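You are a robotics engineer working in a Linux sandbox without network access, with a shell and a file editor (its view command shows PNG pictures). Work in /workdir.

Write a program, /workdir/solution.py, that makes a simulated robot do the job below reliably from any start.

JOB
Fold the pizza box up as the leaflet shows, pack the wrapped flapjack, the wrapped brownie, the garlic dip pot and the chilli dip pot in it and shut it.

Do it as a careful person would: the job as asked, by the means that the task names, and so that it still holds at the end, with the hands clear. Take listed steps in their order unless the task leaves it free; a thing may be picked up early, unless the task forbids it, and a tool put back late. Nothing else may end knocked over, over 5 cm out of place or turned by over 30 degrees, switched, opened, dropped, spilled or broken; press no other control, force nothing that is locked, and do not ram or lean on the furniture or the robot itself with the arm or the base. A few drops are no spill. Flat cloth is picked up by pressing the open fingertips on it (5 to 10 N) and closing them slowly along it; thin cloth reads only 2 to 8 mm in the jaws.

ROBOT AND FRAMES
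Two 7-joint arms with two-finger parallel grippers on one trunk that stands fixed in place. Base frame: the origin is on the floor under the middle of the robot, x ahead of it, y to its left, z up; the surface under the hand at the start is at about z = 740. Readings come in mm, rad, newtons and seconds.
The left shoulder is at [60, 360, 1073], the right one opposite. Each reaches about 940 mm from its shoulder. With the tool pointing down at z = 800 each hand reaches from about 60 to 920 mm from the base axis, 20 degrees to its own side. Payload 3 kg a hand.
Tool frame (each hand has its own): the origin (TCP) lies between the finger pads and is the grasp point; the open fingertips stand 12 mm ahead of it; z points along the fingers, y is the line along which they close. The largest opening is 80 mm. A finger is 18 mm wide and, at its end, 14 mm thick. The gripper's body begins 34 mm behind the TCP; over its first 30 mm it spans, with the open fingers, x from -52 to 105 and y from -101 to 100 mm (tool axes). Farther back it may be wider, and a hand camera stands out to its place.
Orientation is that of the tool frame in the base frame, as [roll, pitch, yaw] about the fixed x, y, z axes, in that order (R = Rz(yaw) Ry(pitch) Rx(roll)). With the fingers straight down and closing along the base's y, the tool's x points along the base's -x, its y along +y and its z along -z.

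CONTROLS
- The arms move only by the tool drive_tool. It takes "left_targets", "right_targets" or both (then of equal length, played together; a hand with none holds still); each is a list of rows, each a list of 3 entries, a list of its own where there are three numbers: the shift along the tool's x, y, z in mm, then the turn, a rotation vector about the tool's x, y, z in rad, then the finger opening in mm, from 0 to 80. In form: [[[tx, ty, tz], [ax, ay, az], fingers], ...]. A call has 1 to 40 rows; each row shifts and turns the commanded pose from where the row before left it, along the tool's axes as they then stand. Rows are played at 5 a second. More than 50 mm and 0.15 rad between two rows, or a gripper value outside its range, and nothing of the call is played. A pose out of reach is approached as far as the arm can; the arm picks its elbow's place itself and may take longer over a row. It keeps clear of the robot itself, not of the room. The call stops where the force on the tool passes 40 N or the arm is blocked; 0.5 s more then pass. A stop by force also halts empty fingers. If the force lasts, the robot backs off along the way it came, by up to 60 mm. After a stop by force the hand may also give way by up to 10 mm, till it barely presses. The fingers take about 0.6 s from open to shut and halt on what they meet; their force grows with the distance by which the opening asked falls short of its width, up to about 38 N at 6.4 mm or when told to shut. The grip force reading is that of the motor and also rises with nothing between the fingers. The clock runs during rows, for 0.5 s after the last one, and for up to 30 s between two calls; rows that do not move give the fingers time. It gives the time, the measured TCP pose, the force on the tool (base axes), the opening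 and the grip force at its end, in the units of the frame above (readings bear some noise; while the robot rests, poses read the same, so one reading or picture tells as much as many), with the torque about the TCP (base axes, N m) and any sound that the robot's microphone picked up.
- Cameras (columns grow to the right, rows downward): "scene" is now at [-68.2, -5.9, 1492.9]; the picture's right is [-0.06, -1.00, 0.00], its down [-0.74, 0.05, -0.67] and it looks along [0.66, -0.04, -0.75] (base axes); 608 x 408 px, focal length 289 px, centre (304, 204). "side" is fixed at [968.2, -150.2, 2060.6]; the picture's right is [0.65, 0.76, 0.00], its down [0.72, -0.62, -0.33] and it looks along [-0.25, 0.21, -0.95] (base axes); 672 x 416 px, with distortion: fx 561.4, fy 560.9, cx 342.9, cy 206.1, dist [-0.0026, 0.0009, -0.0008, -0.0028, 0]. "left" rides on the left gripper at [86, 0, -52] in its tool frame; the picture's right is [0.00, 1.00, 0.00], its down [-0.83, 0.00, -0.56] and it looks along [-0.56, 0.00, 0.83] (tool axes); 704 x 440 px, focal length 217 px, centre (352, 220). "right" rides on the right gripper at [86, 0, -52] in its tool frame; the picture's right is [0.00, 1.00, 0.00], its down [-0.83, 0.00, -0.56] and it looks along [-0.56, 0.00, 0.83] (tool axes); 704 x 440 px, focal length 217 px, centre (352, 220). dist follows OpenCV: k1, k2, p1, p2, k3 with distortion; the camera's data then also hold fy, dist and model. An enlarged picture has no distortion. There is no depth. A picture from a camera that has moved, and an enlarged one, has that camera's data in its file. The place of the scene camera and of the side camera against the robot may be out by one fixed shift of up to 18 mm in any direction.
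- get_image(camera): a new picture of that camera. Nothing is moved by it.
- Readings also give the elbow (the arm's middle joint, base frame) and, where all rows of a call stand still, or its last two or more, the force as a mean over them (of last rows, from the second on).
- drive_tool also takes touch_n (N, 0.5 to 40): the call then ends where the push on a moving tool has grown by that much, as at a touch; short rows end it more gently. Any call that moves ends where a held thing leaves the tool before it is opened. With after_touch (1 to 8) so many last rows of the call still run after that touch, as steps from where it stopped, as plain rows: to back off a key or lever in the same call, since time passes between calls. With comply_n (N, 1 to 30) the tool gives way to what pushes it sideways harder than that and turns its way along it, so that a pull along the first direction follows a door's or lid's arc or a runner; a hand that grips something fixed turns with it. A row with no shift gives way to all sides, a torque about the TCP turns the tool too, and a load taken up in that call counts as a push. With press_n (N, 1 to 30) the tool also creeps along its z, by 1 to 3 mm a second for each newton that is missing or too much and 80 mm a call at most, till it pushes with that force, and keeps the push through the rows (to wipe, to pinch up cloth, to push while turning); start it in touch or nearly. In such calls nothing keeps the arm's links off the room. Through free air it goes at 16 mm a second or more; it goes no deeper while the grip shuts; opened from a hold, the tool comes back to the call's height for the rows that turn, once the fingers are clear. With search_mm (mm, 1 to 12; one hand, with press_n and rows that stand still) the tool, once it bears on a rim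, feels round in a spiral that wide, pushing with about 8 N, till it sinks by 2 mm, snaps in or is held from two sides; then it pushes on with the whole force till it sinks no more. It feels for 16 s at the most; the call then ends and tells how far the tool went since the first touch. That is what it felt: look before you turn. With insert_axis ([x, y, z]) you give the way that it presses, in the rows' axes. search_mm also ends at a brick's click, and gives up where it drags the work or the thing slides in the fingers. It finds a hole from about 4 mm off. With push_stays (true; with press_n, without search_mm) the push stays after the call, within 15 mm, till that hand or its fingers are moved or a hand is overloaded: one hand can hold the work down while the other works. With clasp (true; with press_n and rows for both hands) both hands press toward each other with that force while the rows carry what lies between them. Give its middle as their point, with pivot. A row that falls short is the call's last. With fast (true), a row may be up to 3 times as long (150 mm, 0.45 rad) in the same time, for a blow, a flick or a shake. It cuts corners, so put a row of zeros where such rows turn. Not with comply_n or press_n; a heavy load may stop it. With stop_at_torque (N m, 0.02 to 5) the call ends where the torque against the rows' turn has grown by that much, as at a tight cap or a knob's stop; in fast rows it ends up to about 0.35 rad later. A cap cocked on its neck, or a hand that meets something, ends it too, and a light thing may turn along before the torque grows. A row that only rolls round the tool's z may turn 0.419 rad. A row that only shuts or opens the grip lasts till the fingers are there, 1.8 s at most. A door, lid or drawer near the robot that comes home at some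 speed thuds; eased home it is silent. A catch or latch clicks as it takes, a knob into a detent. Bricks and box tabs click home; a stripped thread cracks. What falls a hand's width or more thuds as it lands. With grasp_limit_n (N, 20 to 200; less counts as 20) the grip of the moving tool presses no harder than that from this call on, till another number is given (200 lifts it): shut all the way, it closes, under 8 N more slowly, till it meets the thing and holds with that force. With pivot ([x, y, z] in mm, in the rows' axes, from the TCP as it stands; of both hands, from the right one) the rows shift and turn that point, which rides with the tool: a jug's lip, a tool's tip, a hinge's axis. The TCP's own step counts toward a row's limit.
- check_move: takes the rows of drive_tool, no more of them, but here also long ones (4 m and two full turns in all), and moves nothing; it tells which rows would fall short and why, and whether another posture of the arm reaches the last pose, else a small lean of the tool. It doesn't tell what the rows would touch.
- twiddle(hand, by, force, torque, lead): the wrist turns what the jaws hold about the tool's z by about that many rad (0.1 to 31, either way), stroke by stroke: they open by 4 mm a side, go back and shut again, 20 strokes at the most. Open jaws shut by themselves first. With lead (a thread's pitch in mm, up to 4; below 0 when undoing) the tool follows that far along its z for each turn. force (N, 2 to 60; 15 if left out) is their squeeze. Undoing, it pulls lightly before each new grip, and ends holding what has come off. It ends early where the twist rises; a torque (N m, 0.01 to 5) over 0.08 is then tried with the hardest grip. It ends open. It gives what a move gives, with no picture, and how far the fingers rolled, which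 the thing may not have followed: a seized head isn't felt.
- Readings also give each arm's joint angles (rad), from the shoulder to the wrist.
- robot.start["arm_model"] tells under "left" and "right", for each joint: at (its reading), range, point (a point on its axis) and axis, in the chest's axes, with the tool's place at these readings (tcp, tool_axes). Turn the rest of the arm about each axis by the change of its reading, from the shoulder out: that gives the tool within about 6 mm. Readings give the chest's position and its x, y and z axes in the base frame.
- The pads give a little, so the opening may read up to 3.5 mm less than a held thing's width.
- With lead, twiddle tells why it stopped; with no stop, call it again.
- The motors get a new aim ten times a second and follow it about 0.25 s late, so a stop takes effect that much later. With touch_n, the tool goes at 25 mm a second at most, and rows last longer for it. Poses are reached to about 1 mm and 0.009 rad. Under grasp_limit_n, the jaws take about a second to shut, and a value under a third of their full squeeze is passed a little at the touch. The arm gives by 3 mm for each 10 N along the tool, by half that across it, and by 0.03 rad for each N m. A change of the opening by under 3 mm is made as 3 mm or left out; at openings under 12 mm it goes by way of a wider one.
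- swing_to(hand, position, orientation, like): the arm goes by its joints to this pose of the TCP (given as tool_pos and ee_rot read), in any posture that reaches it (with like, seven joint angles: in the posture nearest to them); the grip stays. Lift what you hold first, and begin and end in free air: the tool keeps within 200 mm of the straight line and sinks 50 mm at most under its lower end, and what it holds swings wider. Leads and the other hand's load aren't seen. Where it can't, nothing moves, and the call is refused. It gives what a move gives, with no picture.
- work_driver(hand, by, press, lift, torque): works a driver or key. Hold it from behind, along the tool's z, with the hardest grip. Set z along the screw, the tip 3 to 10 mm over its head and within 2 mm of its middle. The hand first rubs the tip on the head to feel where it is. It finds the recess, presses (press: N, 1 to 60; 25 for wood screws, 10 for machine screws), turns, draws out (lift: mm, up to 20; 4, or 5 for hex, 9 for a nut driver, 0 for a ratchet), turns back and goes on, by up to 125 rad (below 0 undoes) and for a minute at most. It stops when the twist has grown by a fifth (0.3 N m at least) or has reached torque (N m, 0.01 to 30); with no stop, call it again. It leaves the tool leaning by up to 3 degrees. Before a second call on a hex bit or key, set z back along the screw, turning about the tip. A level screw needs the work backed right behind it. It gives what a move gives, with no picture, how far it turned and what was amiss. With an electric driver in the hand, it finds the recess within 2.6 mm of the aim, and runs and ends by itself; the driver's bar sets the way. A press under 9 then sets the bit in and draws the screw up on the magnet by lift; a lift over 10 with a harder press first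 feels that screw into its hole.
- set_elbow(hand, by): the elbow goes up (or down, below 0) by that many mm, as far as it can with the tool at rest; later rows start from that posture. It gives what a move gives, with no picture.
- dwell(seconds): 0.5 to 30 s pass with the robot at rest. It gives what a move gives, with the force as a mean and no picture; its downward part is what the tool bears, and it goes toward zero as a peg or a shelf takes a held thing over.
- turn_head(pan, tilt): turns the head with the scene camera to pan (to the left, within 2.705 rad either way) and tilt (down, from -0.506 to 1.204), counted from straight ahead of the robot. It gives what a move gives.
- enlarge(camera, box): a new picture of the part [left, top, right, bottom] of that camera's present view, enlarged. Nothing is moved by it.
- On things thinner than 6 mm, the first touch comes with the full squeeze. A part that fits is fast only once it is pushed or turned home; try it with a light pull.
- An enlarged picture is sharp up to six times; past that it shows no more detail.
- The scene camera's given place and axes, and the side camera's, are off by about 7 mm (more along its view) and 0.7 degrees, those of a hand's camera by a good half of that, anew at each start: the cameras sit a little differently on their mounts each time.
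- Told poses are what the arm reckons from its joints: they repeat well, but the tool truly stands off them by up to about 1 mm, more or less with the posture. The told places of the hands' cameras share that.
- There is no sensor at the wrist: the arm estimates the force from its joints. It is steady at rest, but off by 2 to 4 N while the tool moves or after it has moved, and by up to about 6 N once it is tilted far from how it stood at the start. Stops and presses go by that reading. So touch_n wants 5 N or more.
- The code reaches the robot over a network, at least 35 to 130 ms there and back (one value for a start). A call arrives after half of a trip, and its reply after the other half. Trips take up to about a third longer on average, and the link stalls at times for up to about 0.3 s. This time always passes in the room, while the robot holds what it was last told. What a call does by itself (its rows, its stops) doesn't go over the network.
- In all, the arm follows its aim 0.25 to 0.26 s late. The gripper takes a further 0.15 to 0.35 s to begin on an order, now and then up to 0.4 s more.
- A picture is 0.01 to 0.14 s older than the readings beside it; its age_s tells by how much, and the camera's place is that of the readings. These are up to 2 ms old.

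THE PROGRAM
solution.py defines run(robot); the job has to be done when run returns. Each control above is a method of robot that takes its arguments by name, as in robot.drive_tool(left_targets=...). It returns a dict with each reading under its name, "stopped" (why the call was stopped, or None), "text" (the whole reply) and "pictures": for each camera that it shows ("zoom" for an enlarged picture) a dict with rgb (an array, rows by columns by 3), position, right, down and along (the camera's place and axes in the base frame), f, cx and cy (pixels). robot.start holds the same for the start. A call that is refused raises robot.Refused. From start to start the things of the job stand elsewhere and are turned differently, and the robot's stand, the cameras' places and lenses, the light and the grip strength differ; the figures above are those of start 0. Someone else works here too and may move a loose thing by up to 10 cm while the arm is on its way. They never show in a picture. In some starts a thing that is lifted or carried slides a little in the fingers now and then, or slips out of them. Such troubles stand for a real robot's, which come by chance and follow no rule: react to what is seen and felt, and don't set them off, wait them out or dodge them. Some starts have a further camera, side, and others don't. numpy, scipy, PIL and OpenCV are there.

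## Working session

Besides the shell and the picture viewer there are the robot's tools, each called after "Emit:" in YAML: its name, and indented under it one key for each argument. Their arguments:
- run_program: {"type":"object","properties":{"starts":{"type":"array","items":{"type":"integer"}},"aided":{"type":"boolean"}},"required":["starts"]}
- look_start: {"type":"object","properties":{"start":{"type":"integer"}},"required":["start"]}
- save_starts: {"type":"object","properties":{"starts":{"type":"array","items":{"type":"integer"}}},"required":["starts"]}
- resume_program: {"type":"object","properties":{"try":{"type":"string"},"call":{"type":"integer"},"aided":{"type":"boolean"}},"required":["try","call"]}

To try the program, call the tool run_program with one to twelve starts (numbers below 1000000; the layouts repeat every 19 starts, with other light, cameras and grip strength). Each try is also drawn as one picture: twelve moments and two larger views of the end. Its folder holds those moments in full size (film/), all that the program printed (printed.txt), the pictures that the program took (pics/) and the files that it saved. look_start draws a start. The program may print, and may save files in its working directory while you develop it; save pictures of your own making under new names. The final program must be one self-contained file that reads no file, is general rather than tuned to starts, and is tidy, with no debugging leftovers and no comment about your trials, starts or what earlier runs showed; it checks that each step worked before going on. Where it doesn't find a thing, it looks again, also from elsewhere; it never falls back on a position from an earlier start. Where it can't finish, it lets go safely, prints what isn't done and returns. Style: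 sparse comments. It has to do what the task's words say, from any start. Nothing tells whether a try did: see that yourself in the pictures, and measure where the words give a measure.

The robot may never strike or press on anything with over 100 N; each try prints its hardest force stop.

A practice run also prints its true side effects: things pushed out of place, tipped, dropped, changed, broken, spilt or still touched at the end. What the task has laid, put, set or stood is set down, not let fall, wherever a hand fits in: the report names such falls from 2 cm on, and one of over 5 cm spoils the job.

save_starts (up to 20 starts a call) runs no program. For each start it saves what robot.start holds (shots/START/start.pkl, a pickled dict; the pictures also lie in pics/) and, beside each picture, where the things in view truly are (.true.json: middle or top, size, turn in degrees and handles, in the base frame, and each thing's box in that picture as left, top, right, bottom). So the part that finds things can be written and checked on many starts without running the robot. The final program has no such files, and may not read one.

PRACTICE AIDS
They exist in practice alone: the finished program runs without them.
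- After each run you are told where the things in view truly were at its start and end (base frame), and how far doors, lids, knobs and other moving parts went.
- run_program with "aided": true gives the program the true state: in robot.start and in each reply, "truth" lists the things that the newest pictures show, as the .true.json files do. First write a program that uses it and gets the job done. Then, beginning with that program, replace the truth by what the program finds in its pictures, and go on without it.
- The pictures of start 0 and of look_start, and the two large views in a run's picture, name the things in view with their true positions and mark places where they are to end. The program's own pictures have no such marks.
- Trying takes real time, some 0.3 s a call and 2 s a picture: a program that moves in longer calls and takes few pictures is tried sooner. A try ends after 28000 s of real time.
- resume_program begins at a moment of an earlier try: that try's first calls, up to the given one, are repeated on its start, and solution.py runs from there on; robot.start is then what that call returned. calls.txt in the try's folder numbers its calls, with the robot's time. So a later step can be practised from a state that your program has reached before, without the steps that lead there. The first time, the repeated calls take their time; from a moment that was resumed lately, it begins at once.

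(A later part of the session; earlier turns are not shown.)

```bash
cd /workdir; cat src/f_job.py
```

```text
GRIP_HEIGHT, CARRY_HEIGHT = 6, 55  # of the fingertips, over the food's underside and over the table
FINGERS = np.array([(x * (8.7 + .04 * k), y * (14 + .22 * k), -k) for x in (1, -1) for y in (1, -1) for k in (0, 24)])


def at_edge(hinge, side, angle, radius, lean=0, rise=0):
    """The corner of an open pad on the free edge of a side, as that swings about the hinge's y."""
    tip = radius * cos(angle), 0, radius * sin(angle) + rise
    return hinge(tip, rot_y(lean) @ down(-10 * side), 80, (-8.5, -40 * side, 12))


class Job(Bench):
    def ease_side(self, side):
        """One hand holds the side down; the other lifts the rest of the blank by its far edge."""
        arms, holder, worker = self.arms, *HANDS[::side]
        far = self.angle(('side', -side))
        outward, inward = [self.box.sub(91.5 * side, -72, 90 + turn * side) for turn in (-90, 90)]

        def holding(z):
            return outward((17, 5 * side, z), down(0, 12, 90 * side), 0)

        def arc(angle, depth, rise=0):
            return at_edge(inward, -side, angle, 183 + 39.3 * cos(far) - depth, angle / 4, rise)
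        self.approach({holder: holding(11), worker: arc(0, -12, 12)})
        arms.press([holder], 18)
        depth = 6 if far > 5 else 10
        arms.go({worker: [arc(0, -6, 4), arc(0, -5, -1), arc(0, depth, -1)]}, step=5)
        if far <= 5:
            depth = arms.bear(worker, partial(arc, 1), depth, 15)
        top = 35 if far > 5 else 33
        arms.go({worker: [arc(a, depth) for a in (2, 3.5, *np.linspace(5, top, 12))]})
        arms.wait(3)
        arms.go({worker: [arc(a, depth) for a in (29, 24, 19, 15, 11, 8)] + [arc(7, 0), arc(7, -12)]}, step=15)
        arms.go({holder: [holding(16)]}, step=3)
        self.expect({('side', side): 10})

    def raise_side(self, side):
        """One hand holds the base; the other bends the side well over, so that it springs back upright."""
        arms, worker, holder = self.arms, *HANDS[::side]
        start, hinge = min(self.angle(('side', side)), 90), self.box.sub(91.5 * side, -72, 90 - 90 * side)

        def beside(depth, above=0):
            return at_edge(hinge, side, 0, 39.3 * cos(start) - depth, 0, max(1.5, 39.3 * sin(start) - 6) + above)

        def arc(angle, depth=0):
            radius, lean, rise = [np.interp(angle, (18, 26, 34, 43, 52, 62), values) for values in (
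                (39 - depth, 39 - depth, 39 - depth, 37 - depth / 2, 35, 32.3),
                (0, 2, 6, 11, 16, 20), (-5, -6, -6, -6, -6, 0))]
            return at_edge(hinge, side, angle, radius, lean, rise)
        self.approach({holder: hinge((-116, 0, 11), down(180, 18), 0), worker: beside(-12, 10)})
        arms.press([holder], 18)
        arms.go({worker: [beside(-6)]}, step=5)
        depth = arms.bear(worker, beside, 6, 12) if start < 20 else 4
        arms.go({worker: [arc(a, depth) for a in (18, 26, 34, 43, 52, *np.linspace(62, 148, 8)) if a > start + 3]})
        for top in range(152, 173, 4):
            arms.go({worker: [arc(top)] + STILL * 2})
            if arms.load(worker) > 19:
                break
        arms.wait(4)
        arms.go({worker: [arc(a) for a in np.linspace(top - 15, 65, 4)] + [at_edge(hinge, side, 46, 54, 20)]})
        self.expect({('side', side): 90, ('front ear', side): -28, ('back ear', side): -28})

    def fold_ears(self, ear):
        arms, end = self.arms, 1 if ear == 'back ear' else -1
        worker, holder = HANDS[::end]
        starts = {side: min(-25, self.angle((ear, side))) for side in (1, -1) if self.angle((ear, side)) < 65}
        first = max(starts)

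        def pushing(side, angle, gap=0):
            turn = end * side
            rotation = down(90 * turn, 10)
            along, out = vec(-sin(angle), turn * cos(angle), 0), vec(cos(angle), turn * sin(angle), 0)
            tip = (6, 0, 16) + 33 * along + (1.4 + gap - (FINGERS @ rotation.T @ out).min()) * out
            return self.box.sub(91.5 * side, 93.3 * end, 90 - 90 * side)(tip, rotation, 0)
        self.approach({holder: self.box((0, -55 * end, 10), down(-90 * end, 12), 0),
                       worker: pushing(first, starts[first], 8)})
        arms.press([holder], 12)
        for side, start in starts.items():
            if side != first:
                arms.travel({worker: pushing(side, start, 8)}, 65)
            arms.go({worker: [pushing(side, a) for a in np.linspace(start + 10, 154, 10)]})
            arms.wait(4)
            arms.go({worker: [pushing(side, a, gap) for a, gap in ((135, 0), (110, 0), (85, 3))]})
            self.expect({(ear, side): 90})

    def tip_over(self, tip, rotation, crease, angle):
        """Pinches a wall and tips the box over a crease of its base, which bends that crease against the table."""
        def tipped(a, sink=0):
            frame = self.box.hinged(vec(0, crease, CARD / 2), rot_x(-np.sign(crease) * a))
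            p, goal, _ = frame(tip, rotation)
            return p - (0, 0, sink), goal, None
        self.approach({'left': self.box(tip, rotation, 36)})
        self.pinch('left', tipped(0))
        angles = np.linspace(0, angle, int(angle / 7) + 2)
        self.arms.go({'left': [tipped(a, 1) for a in angles[1:]]})
        self.arms.wait(3)
        self.arms.go({'left': [tipped(a) for a in angles[-2::-1]] + [(None, None, 36)] + STILL})

    def ease_front(self):
        self.tip_over((92, -30, 14), down(90), -96.5, 32)
        self.expect({'front': 12})

    def hold_base(self, goal):
        self.approach({'left': self.box((30, 62, 11), down(90, 18), 0), 'right': goal})
        self.arms.press(['left'], 18)

    def raise_front(self):
        wide, start = 83.5, self.angle('front')

        def pushing(x, z):
            return self.box.sub(-20, -96.5, -90)((x, 0, z), down(0, 7), 0, (-8.7, 0, 12))

        def arc(angle, gap=-4):
            return pushing(wide * cos(angle) + gap, max(6, wide * sin(angle) - 16))
        self.hold_base(pushing(wide * cos(start) + 12, 14 + wide * sin(start) / 2))
        self.arms.go({'right': [arc(start, 8), *map(arc, np.linspace(start, 75, 9)), pushing(0, 68)]}, step=8)
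        self.arms.wait(2)
        self.arms.go({'right': [pushing(38, 65), pushing(68, 65), pushing(74, 100)]}, step=15)
        self.expect({'front': 46})

    def on_front(self, out, z, opening, lean=0, finger=1):
        """The tip of a pad (1 the inner, -1 the outer, 0 midway) in line with one of the front wall's tabs."""
        return self.box.sub(-49, -96.5, -90)((out, 0, z), down(-90, lean, 0), opening, (0, finger * opening / 2, 12))

    def roll_front(self):
        """The back of one finger stands the wall up and tips it over; the jaws then close on it."""
        arms, pad, start, curled = self.arms, self.on_front, self.angle('front'), self.angle('inner') > 20

        def edge(angle, gap=0):
            return pad(83.5 * cos(angle) + 14 + gap, 83.5 * sin(angle) - 11, 50)

        def back(angle, gap=0):
            return pad(39 * cos(angle) + 1.4 + gap, 39 * sin(angle) - 6, 80, 18, -1)

        def curling(angle):
            out, lean = -6.8 - 32.5 * cos(angle) - 1.4 * sin(angle), np.interp(angle, (0, 65), (12, 0))
            z = 40.5 - 32.5 * sin(angle) + 1.4 * cos(angle) - np.interp(angle, (55, 75), (3, 0))
            return pad(out, z, (2.5 - out + 3 * (angle < 20)) / cos(lean), lean)
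        self.hold_base(back(start, 12) if curled else edge(start, 12))
        if curled:
            arms.go({'right': [*map(back, np.linspace(start, 92, 4)), pad(1, 34, 46, 18, -1)] + STILL}, step=7)
        else:
            arms.go({'right': [*map(edge, np.linspace(start, 68, 3)), pad(30, 77, 50), pad(15, 81, 50)]}, step=10)
            way = [pad(14 - 41 * sin(a) + 1.4 * cos(a), 40.5 + 41 * cos(a) + 1.4 * sin(a), 50, a / 6)
                   for a in (10, 20, 30, 40, 48, 55)]
            arms.go({'right': way + [pad(-31, 55, 50, 12), pad(-39.5, 40, 50, 12)]}, step=7)
        self.expect({'front': 52, 'top': 55, 'inner': 45})
        for angle in (15, 30, 45, 55, 65, 75):
            arms.go({'right': [curling(angle)]}, step=6)
            if arms.load('right') > 28:
                raise Trouble('the wall jams')
            if angle == 30:
                arms.go({'left': arms.up('left', 60) + [self.box((30, 220, 100), down(90, 18))]})
        self.latch_tabs()

    def latch_tabs(self):
        """Pinches the double wall and rocks it: outward frees tabs that jam on the base, inward clicks them home."""
        arms = self.arms

        def astride(lean, opening=0, z=11):
            return self.on_front(-3.4 + lean / 14, z, opening, lean, 0)
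        arms.clicks = 0
        arms.go({'right': [astride(0)] + STILL * 6})
        for lean in (-4, -8, -12, 12, 0, -6, -12, -16, 16, 0, -8, -14, -20):
            arms.go({'right': [astride(lean)] + STILL * 2})
            if arms.clicks > 1:
                self.expect({'front': 89.5, 'top': 80, 'inner': 99})
                break
        opening = 30 if arms.clicks > 1 else 70
        arms.go({'right': [astride(0, opening)] + STILL * 2 + [astride(0, opening, 55)]})

    def raise_back(self):
        self.tip_over((0, -93.1, 16), down(180), 96.5, 90)
        self.expect({'back': 32})

    def on_lid(self, x, y, opening, **angles):
        """The left hand in line with the lid's flap, with these angles at the creases."""
        return self.box.bent(angles).panels['flap']((x, y, CARD / 2), rot_x(-90) @ down(180), opening)

    def fold_wing(self, side):
        """The left hand holds the lid up; a finger of the right one pushes the wing over and flat."""
        arms, rest = self.arms, self.angle('back')
        held = next((a for a in (36, 40, 44) if spare_reach(*at_wing(a), self.box.place[None]) > 20), 48)

        def holding(y, opening, back=rest):
            return self.on_lid(50 * side, y, opening, back=back, flap=0)

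        def pad(x, z):
            lid = self.box.bent({'back': held}).panels['lid']
            return lid((side * (86.5 + x), 270, CARD / 2 + z), down(-90, 15, 90 - 90 * side), 80, (0, -40 * side, 12))

        def edge(a, push):
            return pad(31.5 * cos(a) - 2.1 - push * cos(15), 31.5 * sin(a) - 7.7 + push * sin(15))

        def face(a, radius=25):
            return pad(radius * cos(a) + 1.4 * sin(a), radius * sin(a) - 1.4 * cos(a))
        self.approach({'left': holding(385, 50), 'right': pad(50, 70)})
        arms.go({'left': [holding(305, 50)]})
        self.pinch('left', holding(305, 0))
        arms.go({'left': [holding(305, 0, a) for a in np.linspace(rest, held, 5)[1:]]})
        arms.go({'right': [edge(0, -8)]})
        arms.go({'right': [edge(0, 0), edge(0, 3)] + STILL}, step=4)
        arms.go({'right': [edge(a, 3) for a in (4, 8, 16, 24, 24, 34, 46, 58, 70, 70)]
                 + [face(a) for a in (90, 105, 120, 135, 150, 160)]})
        for z in (4, -1, -4, -7, -10):
            arms.go({'right': [pad(-24, z)] + STILL})
            if arms.load('right') > 14:
                break
        arms.wait(1)
        arms.go({'right': [face(160), face(135), face(110), face(85, 27), pad(15, 45), pad(15, 80)]})
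        arms.go({'left': [holding(305, 0, a) for a in np.linspace(held, rest, 5)[1:]]
                 + [(None, None, 50)] + STILL + [holding(385, 50)]})
        self.expect({('wing', side): 98})

    def fold_flap(self):
        """Bends it part of the way only: it has to spring against the front wall to keep the lid shut."""
        arms, start = self.arms, self.angle('flap')
        self.approach({'left': self.on_lid(0, 385, 40)})
        arms.go({'left': [self.on_lid(0, 330.3, 40)]})
        self.pinch('left', self.on_lid(0, 330.3, 0))
        arms.go({'left': [self.on_lid(0, 330.3, 0, flap=a) for a in np.linspace(start, 112, 15)[1:]]})
        arms.wait(4)
        arms.go({'left': [self.on_lid(0, 330.3, 0, flap=a) for a in np.linspace(112, 66, 7)[1:]]
                 + [(None, None, 24)] + STILL + [self.on_lid(0, 380, 24, flap=66)]})
        self.expect({'flap': 64})

    def grip_heading(self, name):
        """Bars are taken across; pots so that the fingers keep clear of the other food and the walls."""
        item, food = self.food[name], FOOD[name]
        if not food.round:
            return 260 + wrap(item.yaw - 260, 180)

        def merit(heading):
            tips = item.point([(x, y * s, 0) for x in (-9, 9) for y in (34, 48) for s in (1, -1)]
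                              @ rot_z(heading - item.yaw).T)
            gaps = [-FOOD[key].depth(FOOD[key].size, *other.local(tips).T[:2]).max()
                    for key, other in self.food.items() if key != name]
            walls = np.abs(np.abs(self.box.local(tips)[:, :2]).max(1) - 91).min() - 3
            return min(14, walls, *gaps) - abs(heading - 250) / 30
        return max(range(170, 351, 5), key=merit)

    def spot(self, name):
        x, y, yaw = FOOD[name].spot
        return Frame(self.box.point((x, y, CARD)), self.box.axes @ rot_z(yaw))

    def lies_packed(self, name):
        item = self.see_food(name, self.spot(name), self.spot(name).yaw + 180)
        if item is not None:
            self.food[name] = item
        return item is not None and norm(item.origin - self.spot(name).origin) < 8

    def pick_up(self, name):
        """Returns the place to which it can be put back."""
        arms, width = self.arms, FOOD[name].size[1]

        def above(z):
            return Frame(self.food[name].origin, np.eye(3))((0, 0, z), down(self.grip_heading(name)), width + 14)
        for _ in range(4):
            item = self.see_food(name, self.food[name], self.grip_heading(name))
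            steady = item is not None and norm((item.origin - self.food[name].origin)[:2]) < 12
            self.food[name] = item or self.find_food(name)
            if steady:
                break
        else:
            raise Trouble('it is not where it was')
        arms.go({'right': [above(70), above(50), above(GRIP_HEIGHT + 5), above(GRIP_HEIGHT)]}, step=15)
        arms.go({'right': [(None, None, 0)] + STILL * 2}, grasp_limit_n=20)
        if not width - 12 < arms.opening('right') < width + 5:
            raise Trouble('it is not in the jaws')
        return Frame(item.origin, rot_z(self.grip_heading(name) - 180))

    def set_down(self, place):
        """Lowers the food until something bears it, and lets go."""
        arms = self.arms

        def at(z):
            return place((0, 0, GRIP_HEIGHT + z), down(180))
        arms.travel({'right': at(0)}, CARRY_HEIGHT, land=False)
        arms.go({'right': [at(13)] + STILL * 2}, step=15)
        free = arms.force('right')[2]
        for z in (8, 4, 0):
            arms.go({'right': [at(z)] + STILL * 2})
            if arms.force('right')[2] - free > 6:
                break
        arms.go({'right': [(None, None, arms.opening('right') + 9)] + STILL * 2})
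        arms.go({'right': [at(40), at(80)]}, step=25, grasp_limit_n=200)

    def pack(self, name):
        arms = self.arms
        home = self.pick_up(name)
        try:
            arms.go({'right': arms.up('right', CARRY_HEIGHT)}, step=15)
            arms.travel({'right': self.spot(name)((0, 0, 0), down(180))}, CARRY_HEIGHT, land=False)
            self.glance(HANDS)
            self.set_down(self.spot(name))
        except Trouble:
            arms.wait(1.5)
            if arms.grip['right'] == 0 and arms.opening('right') > 30:
                self.set_down(home)
            raise
        self.food[name] = self.spot(name)
        if not self.lies_packed(name):
            raise Trouble('it does not lie in its place')

    def count_food(self):
        for name in FOOD:
            if not self.lies_packed(name):
                self.pack(name)

    def lid_pose(self, back, lid, y, lean, opening=0, shift=0):
        """The left hand's forward finger on the outside of the lid, with these angles at the creases."""
        box, outer = self.box, 14 * (90 - lid > lean)
        spot = box.local(box.bent({'back': back, 'lid': lid}).panels['lid'].point((0, y + outer * (opening > 0), 0)))
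        return box(spot + (0, shift, 0), down(180, lean, 90), opening, (0, -opening / 2 - outer, 12))

    def lower_lid(self):
        """The left hand brings the lid down while the right one first holds the box, then tucks the flap in."""
        arms, back, lid = self.arms, self.angle('back'), self.angle('lid')

        def wall(opening):
            return self.box((-91.5, -58, 24), down(270, 18), opening)

        def behind(back, lid, lean, y=305):
            return self.lid_pose(back, lid, y, lean)

        def astride(lid, lean=26, shift=3):
            return self.lid_pose(90, lid, 205.6, lean, 80, shift)

        def tucking(y, z=50):
            return self.box((0, y, z), down(270, 20), 0, (-8.7, 0, 12))
        self.approach({'left': self.lid_pose(back + 3, lid, 400, 30), 'right': wall(20)})
        self.pinch('right', wall(0))
        arms.go({'left': [behind(back - 8, lid, 53, 350), behind(back - 8, lid, 53)]})
        arms.go({'left': [behind(a, lid, np.interp(a, (40, 90), (53, 45))) for a in np.linspace(back, 90, 9)]
                 + [behind(90, a, 45) for a in np.linspace(lid, max(lid, 32), 5)[1:]]})
        lid = max(lid, 32) + 3
        arms.go({'left': [behind(90, lid - 2, 42, 289), behind(90, lid - 1, 38, 254),
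                          self.lid_pose(90, lid, 205.6, 34, 40), astride(lid, 32, 0)] + STILL}, step=20)
        arms.go({'right': [wall(20)] + STILL})
        arms.go({'right': [self.box((-91.5, -72, 70), down(270, 20)), self.box((-60, -190, 80), down(270, 20), 0),
                           tucking(-160, 60)]})
        arms.go({'left': [astride(a, np.interp(a, (35, 60), (32, 26)), np.interp(a, (35, 70), (0, 3)))
                          for a in np.linspace(lid, 77, 8)[1:]] + STILL})
        arms.go({'right': [tucking(-115)]})
        arms.go({'right': [tucking(-82)]}, step=5)
        arms.go({'left': [astride(a) for a in (79, 81, 83, 85)] + STILL})
        arms.go({'right': [tucking(-100), tucking(-120, 75)]}, step=12)
        arms.go({'right': [tucking(-60, 80), tucking(-60, 62)]})
        arms.go({'right': [tucking(-60, 47)]}, step=4)
        arms.go({'left': [astride(65, shift=12), self.box((0, 120, 130), down(180, 25, 90))]})
        arms.wait(3)
        arms.go({'right': [tucking(-60, 58)]}, step=4)
        self.expect({'back': 87, 'lid': 93, 'flap': 86})

    def steps(self):
        """Each step: its name, the room it needs, its action and the angles at which its creases should rest."""
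        both = ('first', 1), ('second', -1)
        return [
            *[(f'{name} side eased', FOR_SIDES, partial(self.ease_side, side), {('side', side): (6, 105)})
              for name, side in both],
            *[(f'{name} side up', FOR_SIDES, partial(self.raise_side, side), {('side', side): (78, 105)})
              for name, side in both],
            *[(f'{ear}s in', FOR_WALLS, partial(self.fold_ears, ear), {(ear, 1): (65, 180), (ear, -1): (65, 180)})
              for ear in ('back ear', 'front ear')],
            ('front wall eased', FOR_WALLS, self.ease_front, {'front': (7, 100)}),
            ('front wall up', FOR_WALLS, self.raise_front, {'front': (33, 100)}),
            ('front wall rolled over', FOR_WALLS, self.roll_front, {'front': (80, 100)}),
            ('back wall up', FOR_LID, self.raise_back, {'back': (24, 100)}),
            *[(f'{name} wing in', FOR_LID, partial(self.fold_wing, side), {('wing', side): (88, 125)})
              for name, side in both],
            ('flap in', FOR_LID, self.fold_flap, {'flap': (50, 100)}),
            *[(f'{name} packed', FOR_LID, partial(self.pack, name), {}) for name in FOOD],
            ('food counted', FOR_LID, self.count_food, {}),
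            ('lid shut', FOR_LID, self.lower_lid, {'back': (80, 100), 'lid': (82, 105)}),
        ]

    def carry_out(self, name, needs, action, angles):
        """Tries the step until the cameras show that it has worked."""
        for _ in range(4):
            try:
                self.settle(needs)
                action()
                if not angles:
                    return True
            except Trouble as trouble:
                print(f'{name}: {trouble}')
                self.let_go()
            self.survey(*angles)
            if angles and all(low < self.angle(crease) < high for crease, (low, high) in angles.items()):
                return True
        return False

    def start(self):
        for _ in range(3):
            cover = covered(self.calibrate(), self.box)
            if len(cover) < 25:
                break
            try:
                self.uncover(cover)
            except Trouble:
                self.let_go()
        for name in FOOD:
            self.find_food(name)
        self.survey()


def run(robot):
    job = Job(robot)
    steps = job.steps()
    try:
        job.start()
        while steps and job.carry_out(*steps[0]):
            del steps[0]
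    except Lost as thing:
        print(f'Cannot find {thing}.')
    except (Trouble, robot.Refused) as trouble:
        print(f'Stopped: {trouble}')
    if steps:
        job.let_go()
        print('Not done: ' + ', '.join(step[0] for step in steps))
    else:
        print('The box is folded, packed and shut.')
```

```bash
cd /workdir; cat over.py build S R ed.py vv.py; cat x2.py; ls runs | tail -20
```

```text
# ---------------- development overlay ----------------
import sys, pickle, base64, zlib, traceback, time
np.set_printoptions(precision=1, suppress=True, linewidth=250)
_LOG = open('log.txt', 'w')
_print = print
def log(*a):
    _LOG.write(' '.join(str(x) for x in a) + '\n'); _LOG.flush()
def print(*a):
    log('PRINT', *a); _print(*[str(x)[:110] for x in a])
SH = {'left side': 'Ls', 'right side': 'Rs', 'left front ear': 'Lfe', 'right front ear': 'Rfe', 'left back ear': 'Lbe', 'right back ear': 'Rbe', 'front wall': 'Fw', 'wall top': 'Top', 'inner wall': 'In', 'back wall': 'Bw', 'lid': 'Lid', 'left lid wing': 'Lw', 'right lid wing': 'Rw', 'lid flap': 'Fl'}
KEY = {('side', -1): 'Ls', ('side', 1): 'Rs', ('front ear', -1): 'Lfe', ('front ear', 1): 'Rfe', ('back ear', -1): 'Lbe', ('back ear', 1): 'Rbe', 'front': 'Fw', 'top': 'Top', 'inner': 'In', 'back': 'Bw', 'lid': 'Lid', ('wing', -1): 'Lw', ('wing', 1): 'Rw', 'flap': 'Fl'}
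class Spy:
    def __init__(s, robot):
        s.r, s.start, s.Refused, s.n, s.job, s.true, s.last, s.t = robot, robot.start, robot.Refused, 0, None, {}, {}, 0
        s.note(robot.start); s.changes()
    def note(s, r):
        s.t = r.get('t', s.t)
        for t in r.get('truth') or []:
            k = SH.get(t['name'][10:])
            if k: s.true[k] = t['now']
            elif t['name'] == 'pizza box': s.true['box'] = vec(*t['centre'], t['yaw'], t['tilt'])
            elif t['name'] in FOOD or t['name'] == 'green board': s.true[t['name']] = vec(*t['centre'], t['yaw'], t.get('tilt', 0))
    def changes(s):
        o = []
        for k, v in s.true.items():
            if np.abs(v - s.last.get(k, 0)).max() > 1.5:
                s.last[k] = v; o.append(f"{k.replace('wrapped ', '').replace(' dip pot', '')}={v if np.isscalar(v) else v.astype(int)}")
        return ' '.join(o)
    def where(s):
        f, o = sys._getframe(2), []
        while f:
            if f.f_globals is globals() and f.f_code.co_name not in ('go', 'run', 'carry_out', 'w', '<listcomp>', '<dictcomp>', '_run'): o.append(f'{f.f_code.co_name}:{f.f_lineno}')
            f = f.f_back
        return '<'.join(o[:2])
    def __getattr__(s, name):
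        def call(**kw):
            s.n += 1
            try: r = getattr(s.r, name)(**kw)
            except s.Refused as e:
                log(f'[{s.n}] REFUSED', name, s.where(), e); raise
            s.note(r)
            if name in ('drive_tool', 'dwell', 'swing_to'):
                B, o = s.job.box, []
                for h in HANDS:
                    F = vec(*r.get(h + '_mean force', r[h + '_ft_force'])) @ B.axes
                    if h + '_targets' in kw or kw.get('hand') == h:
                        R = Rotation.from_euler('xyz', r[h + '_ee_rot']).as_matrix()
                        o.append(f"{h[0]}{B.local(r[h + '_tool_pos'] + R @ TIP).round().astype(int)}F{F.round().astype(int)}o{r[h + '_opening']:.0f}" + (f"g{r[h + '_finger_force']:.0f}" if r[h + '_finger_force'] > 3 else ''))
                    elif norm(F) > 7: o.append(f'({h[0]}F{F.round().astype(int)})')
                if name == 'swing_to': o.append(str(np.round(r[kw['hand'] + '_joint angles'], 1)))
                extra = [l for l in r['text'].split('\n') if l and not l.startswith(('t:', 'left_', 'right_', 'chest', 'head', 'left joints', 'right joints', 'stops so far'))]
                log(f"[{s.n} {s.t:.0f}] {s.where()}", *o, ('STOP ' + r['stopped'][:100]) if r['stopped'] else '', extra or '', s.changes())
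            return r
        return call
def _err(j):
    t = j.robot.true.get('box')
    return '' if t is None else f'err {np.r_[(j.box.origin - t[:3])[:2], wrap(j.box.yaw - t[3])]}'
def _wrap(cls, name, after):
    f = getattr(cls, name)
    def w(j, *a, **k):
        try: r = f(j, *a, **k)
        except Exception as e:
            log(f'  ## {name} raised {type(e).__name__} {e}'); raise
        after(j, r, *a); return r
    setattr(cls, name, w)
AG = []
_agreement = agreement
def agreement(views, box):
    AG.append(round(float(_agreement(views, box)), 2)); return AG[-1]
def _ag():
    o = list(AG); AG.clear(); return o
_wrap(Bench, 'calibrate', lambda j, r: log('  == calibrate', j.box.place, _err(j), _ag(), j.errors))
_wrap(Bench, 'uncover', lambda j, r, c: log('  == uncover', len(c), j.box.local(c).min(0), j.box.local(c).max(0)))
_wrap(Bench, 'survey', lambda j, r, *c: log(f'  == survey @{j.robot.n}', j.box.place, _err(j), _ag(), *[f"{KEY[k]} {j.angle(k):.0f}/{j.robot.true.get(KEY[k])}" for k in c], j.robot.changes()))
_wrap(Bench, 'glance', lambda j, r, *c: log(f'  == glance @{j.robot.n}', _err(j), _ag(), j.robot.changes()))
def _food(j, r, name, *a):
    t = j.robot.true.get(name)
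    log(f'  == food @{j.robot.n}', name, None if r is None else np.r_[r.origin, r.yaw], '' if t is None or r is None else f'err {np.r_[(r.origin - t[:3])[:2], wrap(r.yaw - t[3], 180)]}', SC)
    SC.clear()
SC = []
_match = match_food
def match_food(*a):
    r = _match(*a); SC.append(round(float(r[1]), 2)); return r
_wrap(Bench, 'find_food', _food); _wrap(Bench, 'see_food', _food)
_wrap(Table, 'better_place', lambda t, r, needs, box: r is not None and log('  == move to', r, 'margin', t.margin(needs, box.place[None]), '->', t.margin(needs, r[None]), 'edge', t.edge))
VIEWS = {}
def _view(j, v, camera, *a):
    r = {k: x for k, x in j.arms.reading.items() if k.startswith(HANDS)}
    VIEWS[j.robot.n] = dict(camera=camera, reading=r, place=j.box.place, fold=j.box.fold, true=dict(j.robot.true), errors=dict(j.errors), white=v.white, where=j.robot.where(), food={k: f.place for k, f in j.food.items()})
    open('views.pkl', 'wb').write(pickle.dumps(VIEWS))
_wrap(Bench, 'view', _view)
_carry = Job.carry_out
def _dump(j):
    d = {k: v for k, v in j.__dict__.items() if k not in ('robot', 'arms', 'scene', 'box', 'table', 'food', 'start')}
    return dict(d=d, box=(j.box.place, j.box.fold), food={k: (v.origin, v.axes) for k, v in j.food.items()}, table=dict(j.table.__dict__))
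def carry_out(j, name, *a):
    if name in SKIP: return True
    log(f'#### {name} @{j.robot.n} t={j.robot.t}')
    STATES[name] = (j.robot.n, _dump(j)); open('states.pkl', 'wb').write(zlib.compress(pickle.dumps(STATES)))
    if name == UNTIL: raise SystemExit
    return _carry(j, name, *a)
Job.carry_out = carry_out
STATES, SKIP = {}, []
_init = Job.__init__
def __init__(j, robot):
    _init(j, robot); robot.job = j
    if RESUME:
        name, n, st = pickle.loads(zlib.decompress(base64.b64decode(RESUME)))
        robot.n = n; j.__dict__.update(st['d']); j.box = Box(*st['box']); j.table.__dict__.update(st['table'])
        j.food = {k: Frame(*v) for k, v in st['food'].items()}
        names = [s[0] for s in j.steps()]; SKIP.extend(names[:names.index(name)])
        j.start = lambda: setattr(j, 'scene', j.view('scene'))
Job.__init__ = __init__
_run = run
def run(robot):
    t0 = time.process_time(); spy = Spy(robot)
    try: _run(spy)
    except SystemExit: pass
    except Exception: log(traceback.format_exc()); _print('EXC', traceback.format_exc()[-300:])
    log('END', spy.t, 'cpu', round(time.process_time() - t0), {k: v for k, v in spy.true.items()})
#!/usr/bin/env python3
"""./build            final
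   ./build dev [until=STEP] [from=RUN:STEP]"""
import sys,glob,pickle,zlib,base64
s=''.join(open(f).read() for f in sorted(glob.glob('/workdir/src/[a-f]_*.py')))
if 'dev' in sys.argv:
    o=dict(a.split('=',1) for a in sys.argv[1:] if '=' in a); R=None
    if 'from' in o:
        run,step=o['from'].split(':'); d=sorted(glob.glob(f'/workdir/runs/{run}') or glob.glob(f'/workdir/runs/{run}*'))[0]
        S=pickle.loads(zlib.decompress(open(d+'/states.pkl','rb').read())); k=[k for k in S if k.startswith(step)][0]
        R=base64.b64encode(zlib.compress(pickle.dumps((k,*S[k])))).decode(); print('resume',d[14:],'call',S[k][0],k)
    s+=open('/workdir/over.py').read()+f"UNTIL={o.get('until')!r}\nRESUME={R!r}\n"
    if 'extra' in o: s+=open(o['extra']).read()
compile(s,'solution.py','exec'); open('/workdir/solution.py','w').write(s)
#!/bin/bash
# ./S RUN [grep-pattern]  : summary lines of a run's log
for d in $(ls -d runs/$1 2>/dev/null || ls -d runs/$1*); do echo "--- $d"; grep -E "${2:-^####|==|##|STOP|PRINT|REFUSED|END|Trace|heard|reach}" $d/log.txt | sed -E 's/ +/ /g; s/\[ /[/g; s/ \]/]/g' | cut -c1-${W:-170}; done
#!/bin/bash
# ./R RUN from-pattern to-pattern : the full log between two patterns
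sed -n "/$2/,/${3:-END}/p" $(ls -d runs/$1 2>/dev/null || ls -d runs/$1*)/log.txt | sed -E 's/ +/ /g; s/\[ /[/g; s/ \]/]/g' | cut -c1-${W:-200}
def sub(p,*pairs):
    p='/workdir/src/'+[f for f in __import__('os').listdir('/workdir/src') if f[0]==p][0] if len(p)==1 else p
    s=open(p).read()
    for a,b in pairs:
        assert a in s,a
        s=s.replace(a,b)
    open(p,'w').write(s)
def between(p,a,b,new):
    p='/workdir/src/'+[f for f in __import__('os').listdir('/workdir/src') if f[0]==p][0] if len(p)==1 else p
    s=open(p).read(); i=s.index(a); j=s.index(b,i) if b else len(s); open(p,'w').write(s[:i]+new+s[j:])
"""offline views of a run"""
import glob,json,pickle,zlib,sys,os
from PIL import Image
exec(''.join(open(f).read() for f in sorted(glob.glob('/workdir/src/[a-f]_*.py'))))
np.set_printoptions(precision=1,suppress=True,linewidth=200)
KEY = {('side', -1): 'Ls', ('side', 1): 'Rs', ('front ear', -1): 'Lfe', ('front ear', 1): 'Rfe', ('back ear', -1): 'Lbe', ('back ear', 1): 'Rbe', 'front': 'Fw', 'top': 'Top', 'inner': 'In', 'back': 'Bw', 'lid': 'Lid', ('wing', -1): 'Lw', ('wing', 1): 'Rw', 'flap': 'Fl'}
class Rob:
    def __init__(s,r): s.start=r
def picture(d,n):
    ns=[int(l.split()[0]) for l in open(d+'/calls.txt') if 'get_image' in l or 'enlarge' in l]
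    fs=sorted((f for f in glob.glob(f'{d}/pics/*.png') if '/000_' not in f),key=lambda f:int(os.path.basename(f).split('_')[0]))
    f=fs[ns.index(n)-len(ns)]; p={k:np.array(v) for k,v in json.load(open(f[:-3]+'json')).items()}; p['rgb']=np.array(Image.open(f).convert('RGB')); return p
_V={}
def meta(run):
    d=sorted(glob.glob(f'/workdir/runs/{run}') or glob.glob(f'/workdir/runs/{run}*'))[0]
    if d not in _V: _V[d]=pickle.load(open(d+'/views.pkl','rb'))
    return d,_V[d]
def load(run,n):
    d,V=meta(run); m=V[n]; c=m['camera']; arms=Arms(Rob(m['reading']))
    v=View(c,picture(d,n),arms.pose(c)[1] if c in HANDS else np.eye(3),m['errors'][c],m['white'],robot_solids(arms,c)); v.pic=picture(d,n)['rgb']; v.m=m
    v.believed=Box(m['place'],m['fold'])
    t=m['true']
    if 'box' in t: v.true=Box((*t['box'][:2],t['box'][3]),{k:t.get(s,0) for k,s in KEY.items()})
    return v
def draw(v,box,k=2,reach=4,crop=True):
    im=cv2.resize(v.pic,None,fx=k,fy=k,interpolation=cv2.INTER_CUBIC); P=lambda p:tuple(np.int32((p+.5)*k))
    e=Edges(v,box,reach); spots=v.pixels(edge_points(box,v.eye.origin)); miss=np.full(len(e.seen),99.); miss[e.seen]=e.misses(box)
    for p in spots[~e.use]: cv2.circle(im,P(p.clip(-9,3000)),0,(0,0,255),-1)
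    for p,m,s in zip(spots[e.use],miss,e.scale): cv2.circle(im,P(p),1,(0,255,0) if abs(m)<max(2,s) else (255,255,0) if m<99 else (255,0,0),-1)
    if crop:
        lo=np.clip(spots.min(0)-15,0,v.size[::-1])*k; hi=np.clip(spots.max(0)+15,0,v.size[::-1])*k; im=im[int(lo[1]):int(hi[1]),int(lo[0]):int(hi[0])]
    return im
def show(ims,cols=2):
    h=max(i.shape[0] for i in ims); w=max(i.shape[1] for i in ims); M=np.zeros((h*((len(ims)+cols-1)//cols),w*min(cols,len(ims)),3),np.uint8)
    for k,i in enumerate(ims): M[k//cols*h:k//cols*h+i.shape[0],k%cols*w:k%cols*w+i.shape[1]]=i
    I=Image.fromarray(M); I.thumbnail((1500,1100)); I.save('/workdir/v/a.png')
if __name__=='__main__':
    vs=[load(sys.argv[1],int(n)) for n in sys.argv[2].split(',')]
    show([draw(v,getattr(v,sys.argv[3] if len(sys.argv)>3 else 'true')) for v in vs])
def _run(robot):
    j = Job(robot); j.start(); arms = j.arms
    poses = {'left': (vec(35, 165, 10), down(60)), 'right': (vec(-110, -75, 10), down(240))}
    poses = {'left': (vec(0, 215, 10), down(90)), 'right': (vec(-60, -45, 10), down(270))}
    j.approach({hand: j.box(*pose, 0) for hand, pose in poses.items()})
    j.view('left')
    arms.press(HANDS, 12)
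    held = {hand: (j.box.local(p), j.box.axes.T @ r) for hand, (p, r) in arms.aim.items()}
    for x, y in ((0, -10), (0, -20), (-5, -30), (-12, -40), (-30, -48), (-60, -52)):
        arms.go({hand: [j.box.sub(x, y)(*held[hand], at=(0, 0, 0))] + STILL * 2 for hand in HANDS}, step=4)
        j.view('left')
    j.let_go(); j.view('scene')
054_start14
054_start9
055_start1
055_start14
055_start9
056_start14
057_start0
057_start1
057_start5
057_start9
058_start5
059_start5
060_start5
061_start5
062_start0
063_start7
064_start0
064_start10
064_start11
065_start0
```

```bash
cd /workdir; ./R 065 "calibrate" "END" | head -70; ls runs/065_start0 runs/065_start0/pics | head -80; cat runs/065_start0/calls.txt | head -60
```

```text
[2 4] travel:196<calibrate:736 l[-70 130 250]F[-1 1 2]o80 r[-70 -150 250]F[-1 2 -1]o80 
[5 10] travel:196<calibrate:736 l[50 130 250]F[-2 0 1]o80 r[50 -151 250]F[-1 0 0]o80 
[8 14] travel:196<calibrate:736 l[-10 130 250]F[-1 2 2]o80 r[-11 -151 250]F[0 0 -1]o80 
 == calibrate [675.9 190.1 -6.] err [-0.1 0.1 0.] [0.91, 0.89, 0.89, 0.95, 1.0, 0.91] {'scene': array([4.7, -11.1, 10.9, 1.3, 0.4, 0.1]), 'left': array([-1. , -3.7, -0.4, -0.1, -0.1, -0.3]), 'right': 
[12 19] travel:196<approach:786 l[-27 301 74]F[1 0 2]o60 r[-60 -50 75]F[-1 1 0]o0g30 
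 == glance @14 err [-0.1 0.1 0.] [0.83] 
[15 21] travel:196<approach:788 l[-27 301 12]F[1 -1 2]o60 r[-60 -50 10]F[-1 1 1]o0g29 
[16 24] press:217<uncover:861 r[-60 -50 3]F[-2 0 9]o0g29 
[17 25] press:223<uncover:861 r[-60 -50 3]F[-5 -3 16]o0g29 
[18 31] uncover:862<start:1296 l[-27 317 11]F[-1 -2 1]o60 (rF[-4 -2 16]) 
 == uncover 116 [-72.5 330.4 0.] [39.7 357.6 0.]
[20 37] travel:196<calibrate:736 l[-204 69 249]F[-2 0 1]o60 r[-175 -210 250]F[0 1 0]o0g29 
[23 43] travel:196<calibrate:736 l[-85 82 250]F[-2 0 2]o60 r[-55 -198 250]F[-2 1 -1]o0g29 
[26 47] travel:196<calibrate:736 l[-145 76 249]F[-1 1 1]o60 r[-116 -204 250]F[-1 1 0]o0g29 
 == calibrate [676.2 190.5 -5.9] err [0.2 -0.5 0.1] [0.93, 0.94, 0.94, 0.97, 1.0, 1.0] {'scene': array([4. , -2.5, -0.9, 0.8, -0.1, -0.1]), 'left': array([-0.9, -3.6, -0.6, -0.1, -0.1, -0.4]), 'right'
[30 52] travel:196<approach:786 l[-40 308 74]F[1 0 2]o60 r[-60 -50 75]F[-1 1 1]o0g30 
 == glance @32 err [0.2 -0.5 0.1] [0.85] 
[33 54] travel:196<approach:788 l[-39 308 11]F[1 0 3]o60 r[-60 -51 10]F[-1 0 2]o0g29 
[34 56] press:217<uncover:861 r[-60 -50 4]F[-2 -3 8]o0g30 
[35 58] press:223<uncover:861 r[-60 -50 4]F[-3 -5 15]o0g30 
[36 59] press:223<uncover:861 r[-60 -50 4]F[-5 -5 19]o0g29 
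[37 65] uncover:862<start:1296 l[-40 316 11]F[2 1 2]o60 (rF[-5 -5 20]) box=[677 192 741 -6 0]
 == uncover 54 [-64.5 336.9 0.] [-12.3 355.5 0.]
[39 71] travel:196<calibrate:736 l[-205 68 250]F[-2 0 1]o60 r[-176 -210 250]F[0 1 0]o0g30 
[42 77] travel:196<calibrate:736 l[-85 81 250]F[-2 0 2]o60 r[-56 -199 250]F[-1 1 1]o0g30 
[45 81] travel:196<calibrate:736 l[-144 74 249]F[-1 2 0]o60 r[-116 -204 250]F[0 1 0]o0g29 
 == calibrate [677. 191.4 -5.9] err [0. 0.4 0.1] [0.94, 0.94, 0.94, 0.97, 1.0, 0.99] {'scene': array([4.2, -1. , -3.3, 0.7, -0.1, -0.1]), 'left': array([-0.8, -3.6, -0.2, -0.1, -0.2, -0.4]), 'right': 
[49 86] travel:196<approach:786 l[-40 306 74]F[0 -1 3]o60 r[-60 -50 76]F[-1 0 0]o0g29 
 == glance @51 err [0. 0.4 0.1] [0.86] 
[52 88] travel:196<approach:788 l[-39 307 12]F[-1 -1 2]o60 r[-60 -51 10]F[-1 1 1]o0g30 
[53 90] press:217<uncover:861 r[-60 -51 4]F[-3 -2 8]o0g30 
[54 92] press:223<uncover:861 r[-59 -50 3]F[-4 -4 15]o0g30 
[55 93] press:223<uncover:861 r[-59 -50 3]F[-5 -4 18]o0g30 
[56 99] uncover:862<start:1296 l[-39 317 12]F[-1 1 2]o60 (rF[-5 -4 17]) 
 == uncover 54 [-65.2 336. 0.] [-13.1 356.3 0.]
[58 104] travel:196<find_food:870 l[-286 352 249]F[-2 1 2]o60 r[-165 -330 270]F[-1 1 0]o0g30 
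 == food @59 wrapped flapjack [618.4 -159.5 750. 15.] err [1.4 -0.5 2.] [0.5, 0.95]
 == food @60 wrapped brownie [635.4 -232.6 750. 15.] err [1.4 1.4 2.] [0.97]
 == food @61 garlic dip pot [640. -70. 750. 0.] err [0. 1. -13.] [0.88]
 == food @62 chilli dip pot [560. -90. 750. 0.] err [2. -1. -13.] [0.92]
[63 110] travel:196<survey:763 l[-121 128 249]F[-3 1 1]o60 r[-92 -151 250]F[-2 1 0]o0g29 
[64 113] untwist:207<survey:765 l[-121 128 250]F[-2 0 2]o60 [0.4 -0. -0.3 2.3 -0. 0.9 -1.5] 
 == survey @67 [678.4 191.9 -5.8] err [0.4 -0.1 0.2] [1.0] 
#### first side eased @67 t=113.1
 == move to [580 200 85] margin [-243.2] -> [39.4] edge 348.0
[68 116] travel:196<approach:786 l[69 165 74]F[-1 1 2]o0g30 r[-70 -76 75]F[0 1 0]o0g30 
 == glance @70 err [0.4 -0.1 0.2] [0.96] 
[71 119] travel:196<approach:788 l[69 165 9]F[-1 3 2]o0g29 r[-70 -76 10]F[-2 1 2]o0g30 
[72 121] press:217<slide:838 l[70 165 3]F[-2 2 5]o0g30 r[-70 -76 4]F[-4 -1 7]o0g29 
[73 122] press:223<slide:838 l[70 165 3]F[-3 2 10]o0g29 r[-70 -76 4]F[-5 -2 11]o0g29 
[74 124] press:223<slide:838 l[70 165 3]F[-4 2 12]o0g29 r[-70 -76 4]F[-5 -2 11]o0g29 
[75 132] lead:828<slide:839 l[-244 103 3]F[-4 -2 8]o0g30 r[-71 -112 3]F[-2 0 3]o0 STOP stopped in row 39 (right hand): the force on the tool passed its limit at 40 N (the readings are fro ['stopped in
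PRINT moving the box: stopped in row 39 (right hand): the force on the tool passed its limit at 40 N (the readings are from after the stop); the commanded pose is now the measured one
[76 134] let_go:800<settle:819 l[68 164 3]F[-1 2 2]o0g30 r[-68 -77 4]F[0 2 1]o0 
[77 135] let_go:803<settle:819 l[68 164 53]F[0 1 0]o0g30 r[-68 -78 53]F[2 1 -1]o0 box=[536 167 783 55 12] Bw=-3.2 Lid=-4.9
[78 138] travel:196<survey:763 l[125 65 250]F[0 3 2]o0g30 r[-124 -66 250]F[1 1 0]o0 ['heard: thud, thud'] box=[-273 350 28 82 174]
[82 141] travel:196<survey:763 l[82 -443 249]F[0 1 1]o0g29 r[-122 -637 250]F[-1 0 1]o0 
[86 145] travel:196<survey:763 l[-211 379 249]F[1 1 1]o0g29 r[-491 400 250]F[1 1 0]o0 
[90 148] travel:196<survey:763 l[-427 196 250]F[1 1 2]o0g30 r[-614 406 250]F[1 0 0]o0 
 ## survey raised Lost the box
PRINT Cannot find the box.
[94 150] let_go:800 l[-437 274 250]F[1 0 2]o0g29 r[-577 518 250]F[1 -1 0]o0 
[95 152] let_go:803 l[-438 274 299]F[1 0 0]o0g29 r[-577 518 300]F[2 0 -1]o0 
PRINT Not done: first side eased, second side eased, first side up, second side up, back ears in, front ears in, front wall eased, front wall up, front wall rolled over, back wall up, first wing in, s
END 151.9 cpu 9 {'box': array([-273., 351., 28., 82., 173.]), 'wrapped flapjack': array([617., -159., 761., -167., 0.]), 'wrapped brownie': array([634., -234., 763., -167., 0.]), 'garlic dip pot': arr
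runs/065_start0:
calls.txt
film
film.png
log.txt
pics
printed.txt
solution.py
states.pkl
views.pkl

runs/065_start0/pics:
000_left.json
000_left.png
000_right.json
000_right.png
000_scene.json
000_scene.png
000_side.json
000_side.png
003_left.json
003_left.png
004_right.json
004_right.png
007_left.json
007_left.png
008_right.json
008_right.png
010_left.json
010_left.png
011_right.json
011_right.png
012_scene.json
012_scene.png
014_right.json
014_right.png
015_left.json
015_left.png
025_left.json
025_left.png
026_right.json
026_right.png
029_left.json
029_left.png
030_right.json
030_right.png
032_left.json
032_left.png
033_right.json
033_right.png
034_scene.json
034_scene.png
036_right.json
036_right.png
037_left.json
037_left.png
048_left.json
048_left.png
049_right.json
049_right.png
052_left.json
052_left.png
053_right.json
053_right.png
055_left.json
055_left.png
056_right.json
056_right.png
057_scene.json
057_scene.png
059_right.json
059_right.png
060_left.json
060_left.png
068_zoom.json
068_zoom.png
071_right.json
071_right.png
072_zoom.json
072_zoom.png
1 1.3 s turn_head
2 3.7 s drive_tool
3 3.9 s get_image
4 4.0 s get_image
5 10.1 s drive_tool
6 10.3 s get_image
7 10.4 s get_image
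8 14.5 s drive_tool
9 14.6 s get_image
10 14.8 s get_image
11 14.9 s get_image
12 18.6 s drive_tool
13 18.8 s get_image
14 18.9 s get_image
15 21.2 s drive_tool
16 23.5 s drive_tool
17 24.7 s drive_tool
18 30.9 s drive_tool
19 32.1 s turn_head
20 36.7 s drive_tool
21 36.8 s get_image
22 37.0 s get_image
23 43.1 s drive_tool
24 43.2 s get_image
25 43.4 s get_image
26 47.4 s drive_tool
27 47.6 s get_image
28 47.8 s get_image
29 47.9 s get_image
30 51.6 s drive_tool
31 51.8 s get_image
32 51.9 s get_image
33 54.2 s drive_tool
34 56.5 s drive_tool
35 57.7 s drive_tool
36 59.0 s drive_tool
37 64.8 s drive_tool
38 66.0 s turn_head
39 70.6 s drive_tool
40 70.7 s get_image
41 70.9 s get_image
42 77.0 s drive_tool
43 77.2 s get_image
44 77.3 s get_image
45 81.4 s drive_tool
46 81.5 s get_image
47 81.7 s get_image
48 81.8 s get_image
49 85.6 s drive_tool
50 85.8 s get_image
51 85.9 s get_image
52 88.3 s drive_tool
53 90.5 s drive_tool
54 91.8 s drive_tool
55 93.0 s drive_tool
56 98.9 s drive_tool
57 99.1 s enlarge
58 104.3 s drive_tool
59 104.5 s get_image
60 105.2 s enlarge
```

View /workdir/start0/pics/000_scene.png

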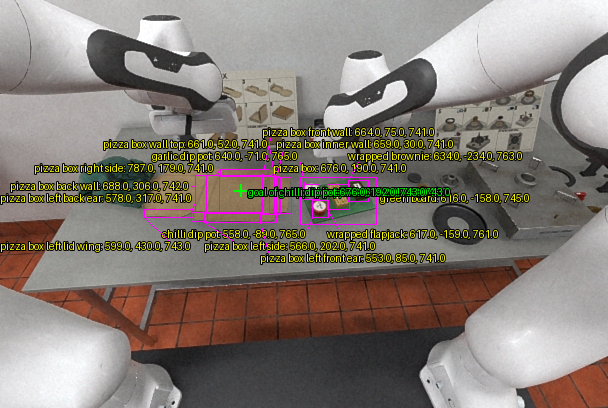

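```bash
cd /workdir; python3 - <<'E'
from PIL import Image
d='runs/065_start0/pics/'
fs=['015_left','037_left','060_left','007_left','029_left','052_left']
M=Image.new('RGB',(1408,1320))
for i,f in enumerate(fs): M.paste(Image.open(d+f+'.png').convert('RGB'),(i%2*704,i//2*440))
M.save('v/a.png')
E
```

```text
(no output)
```

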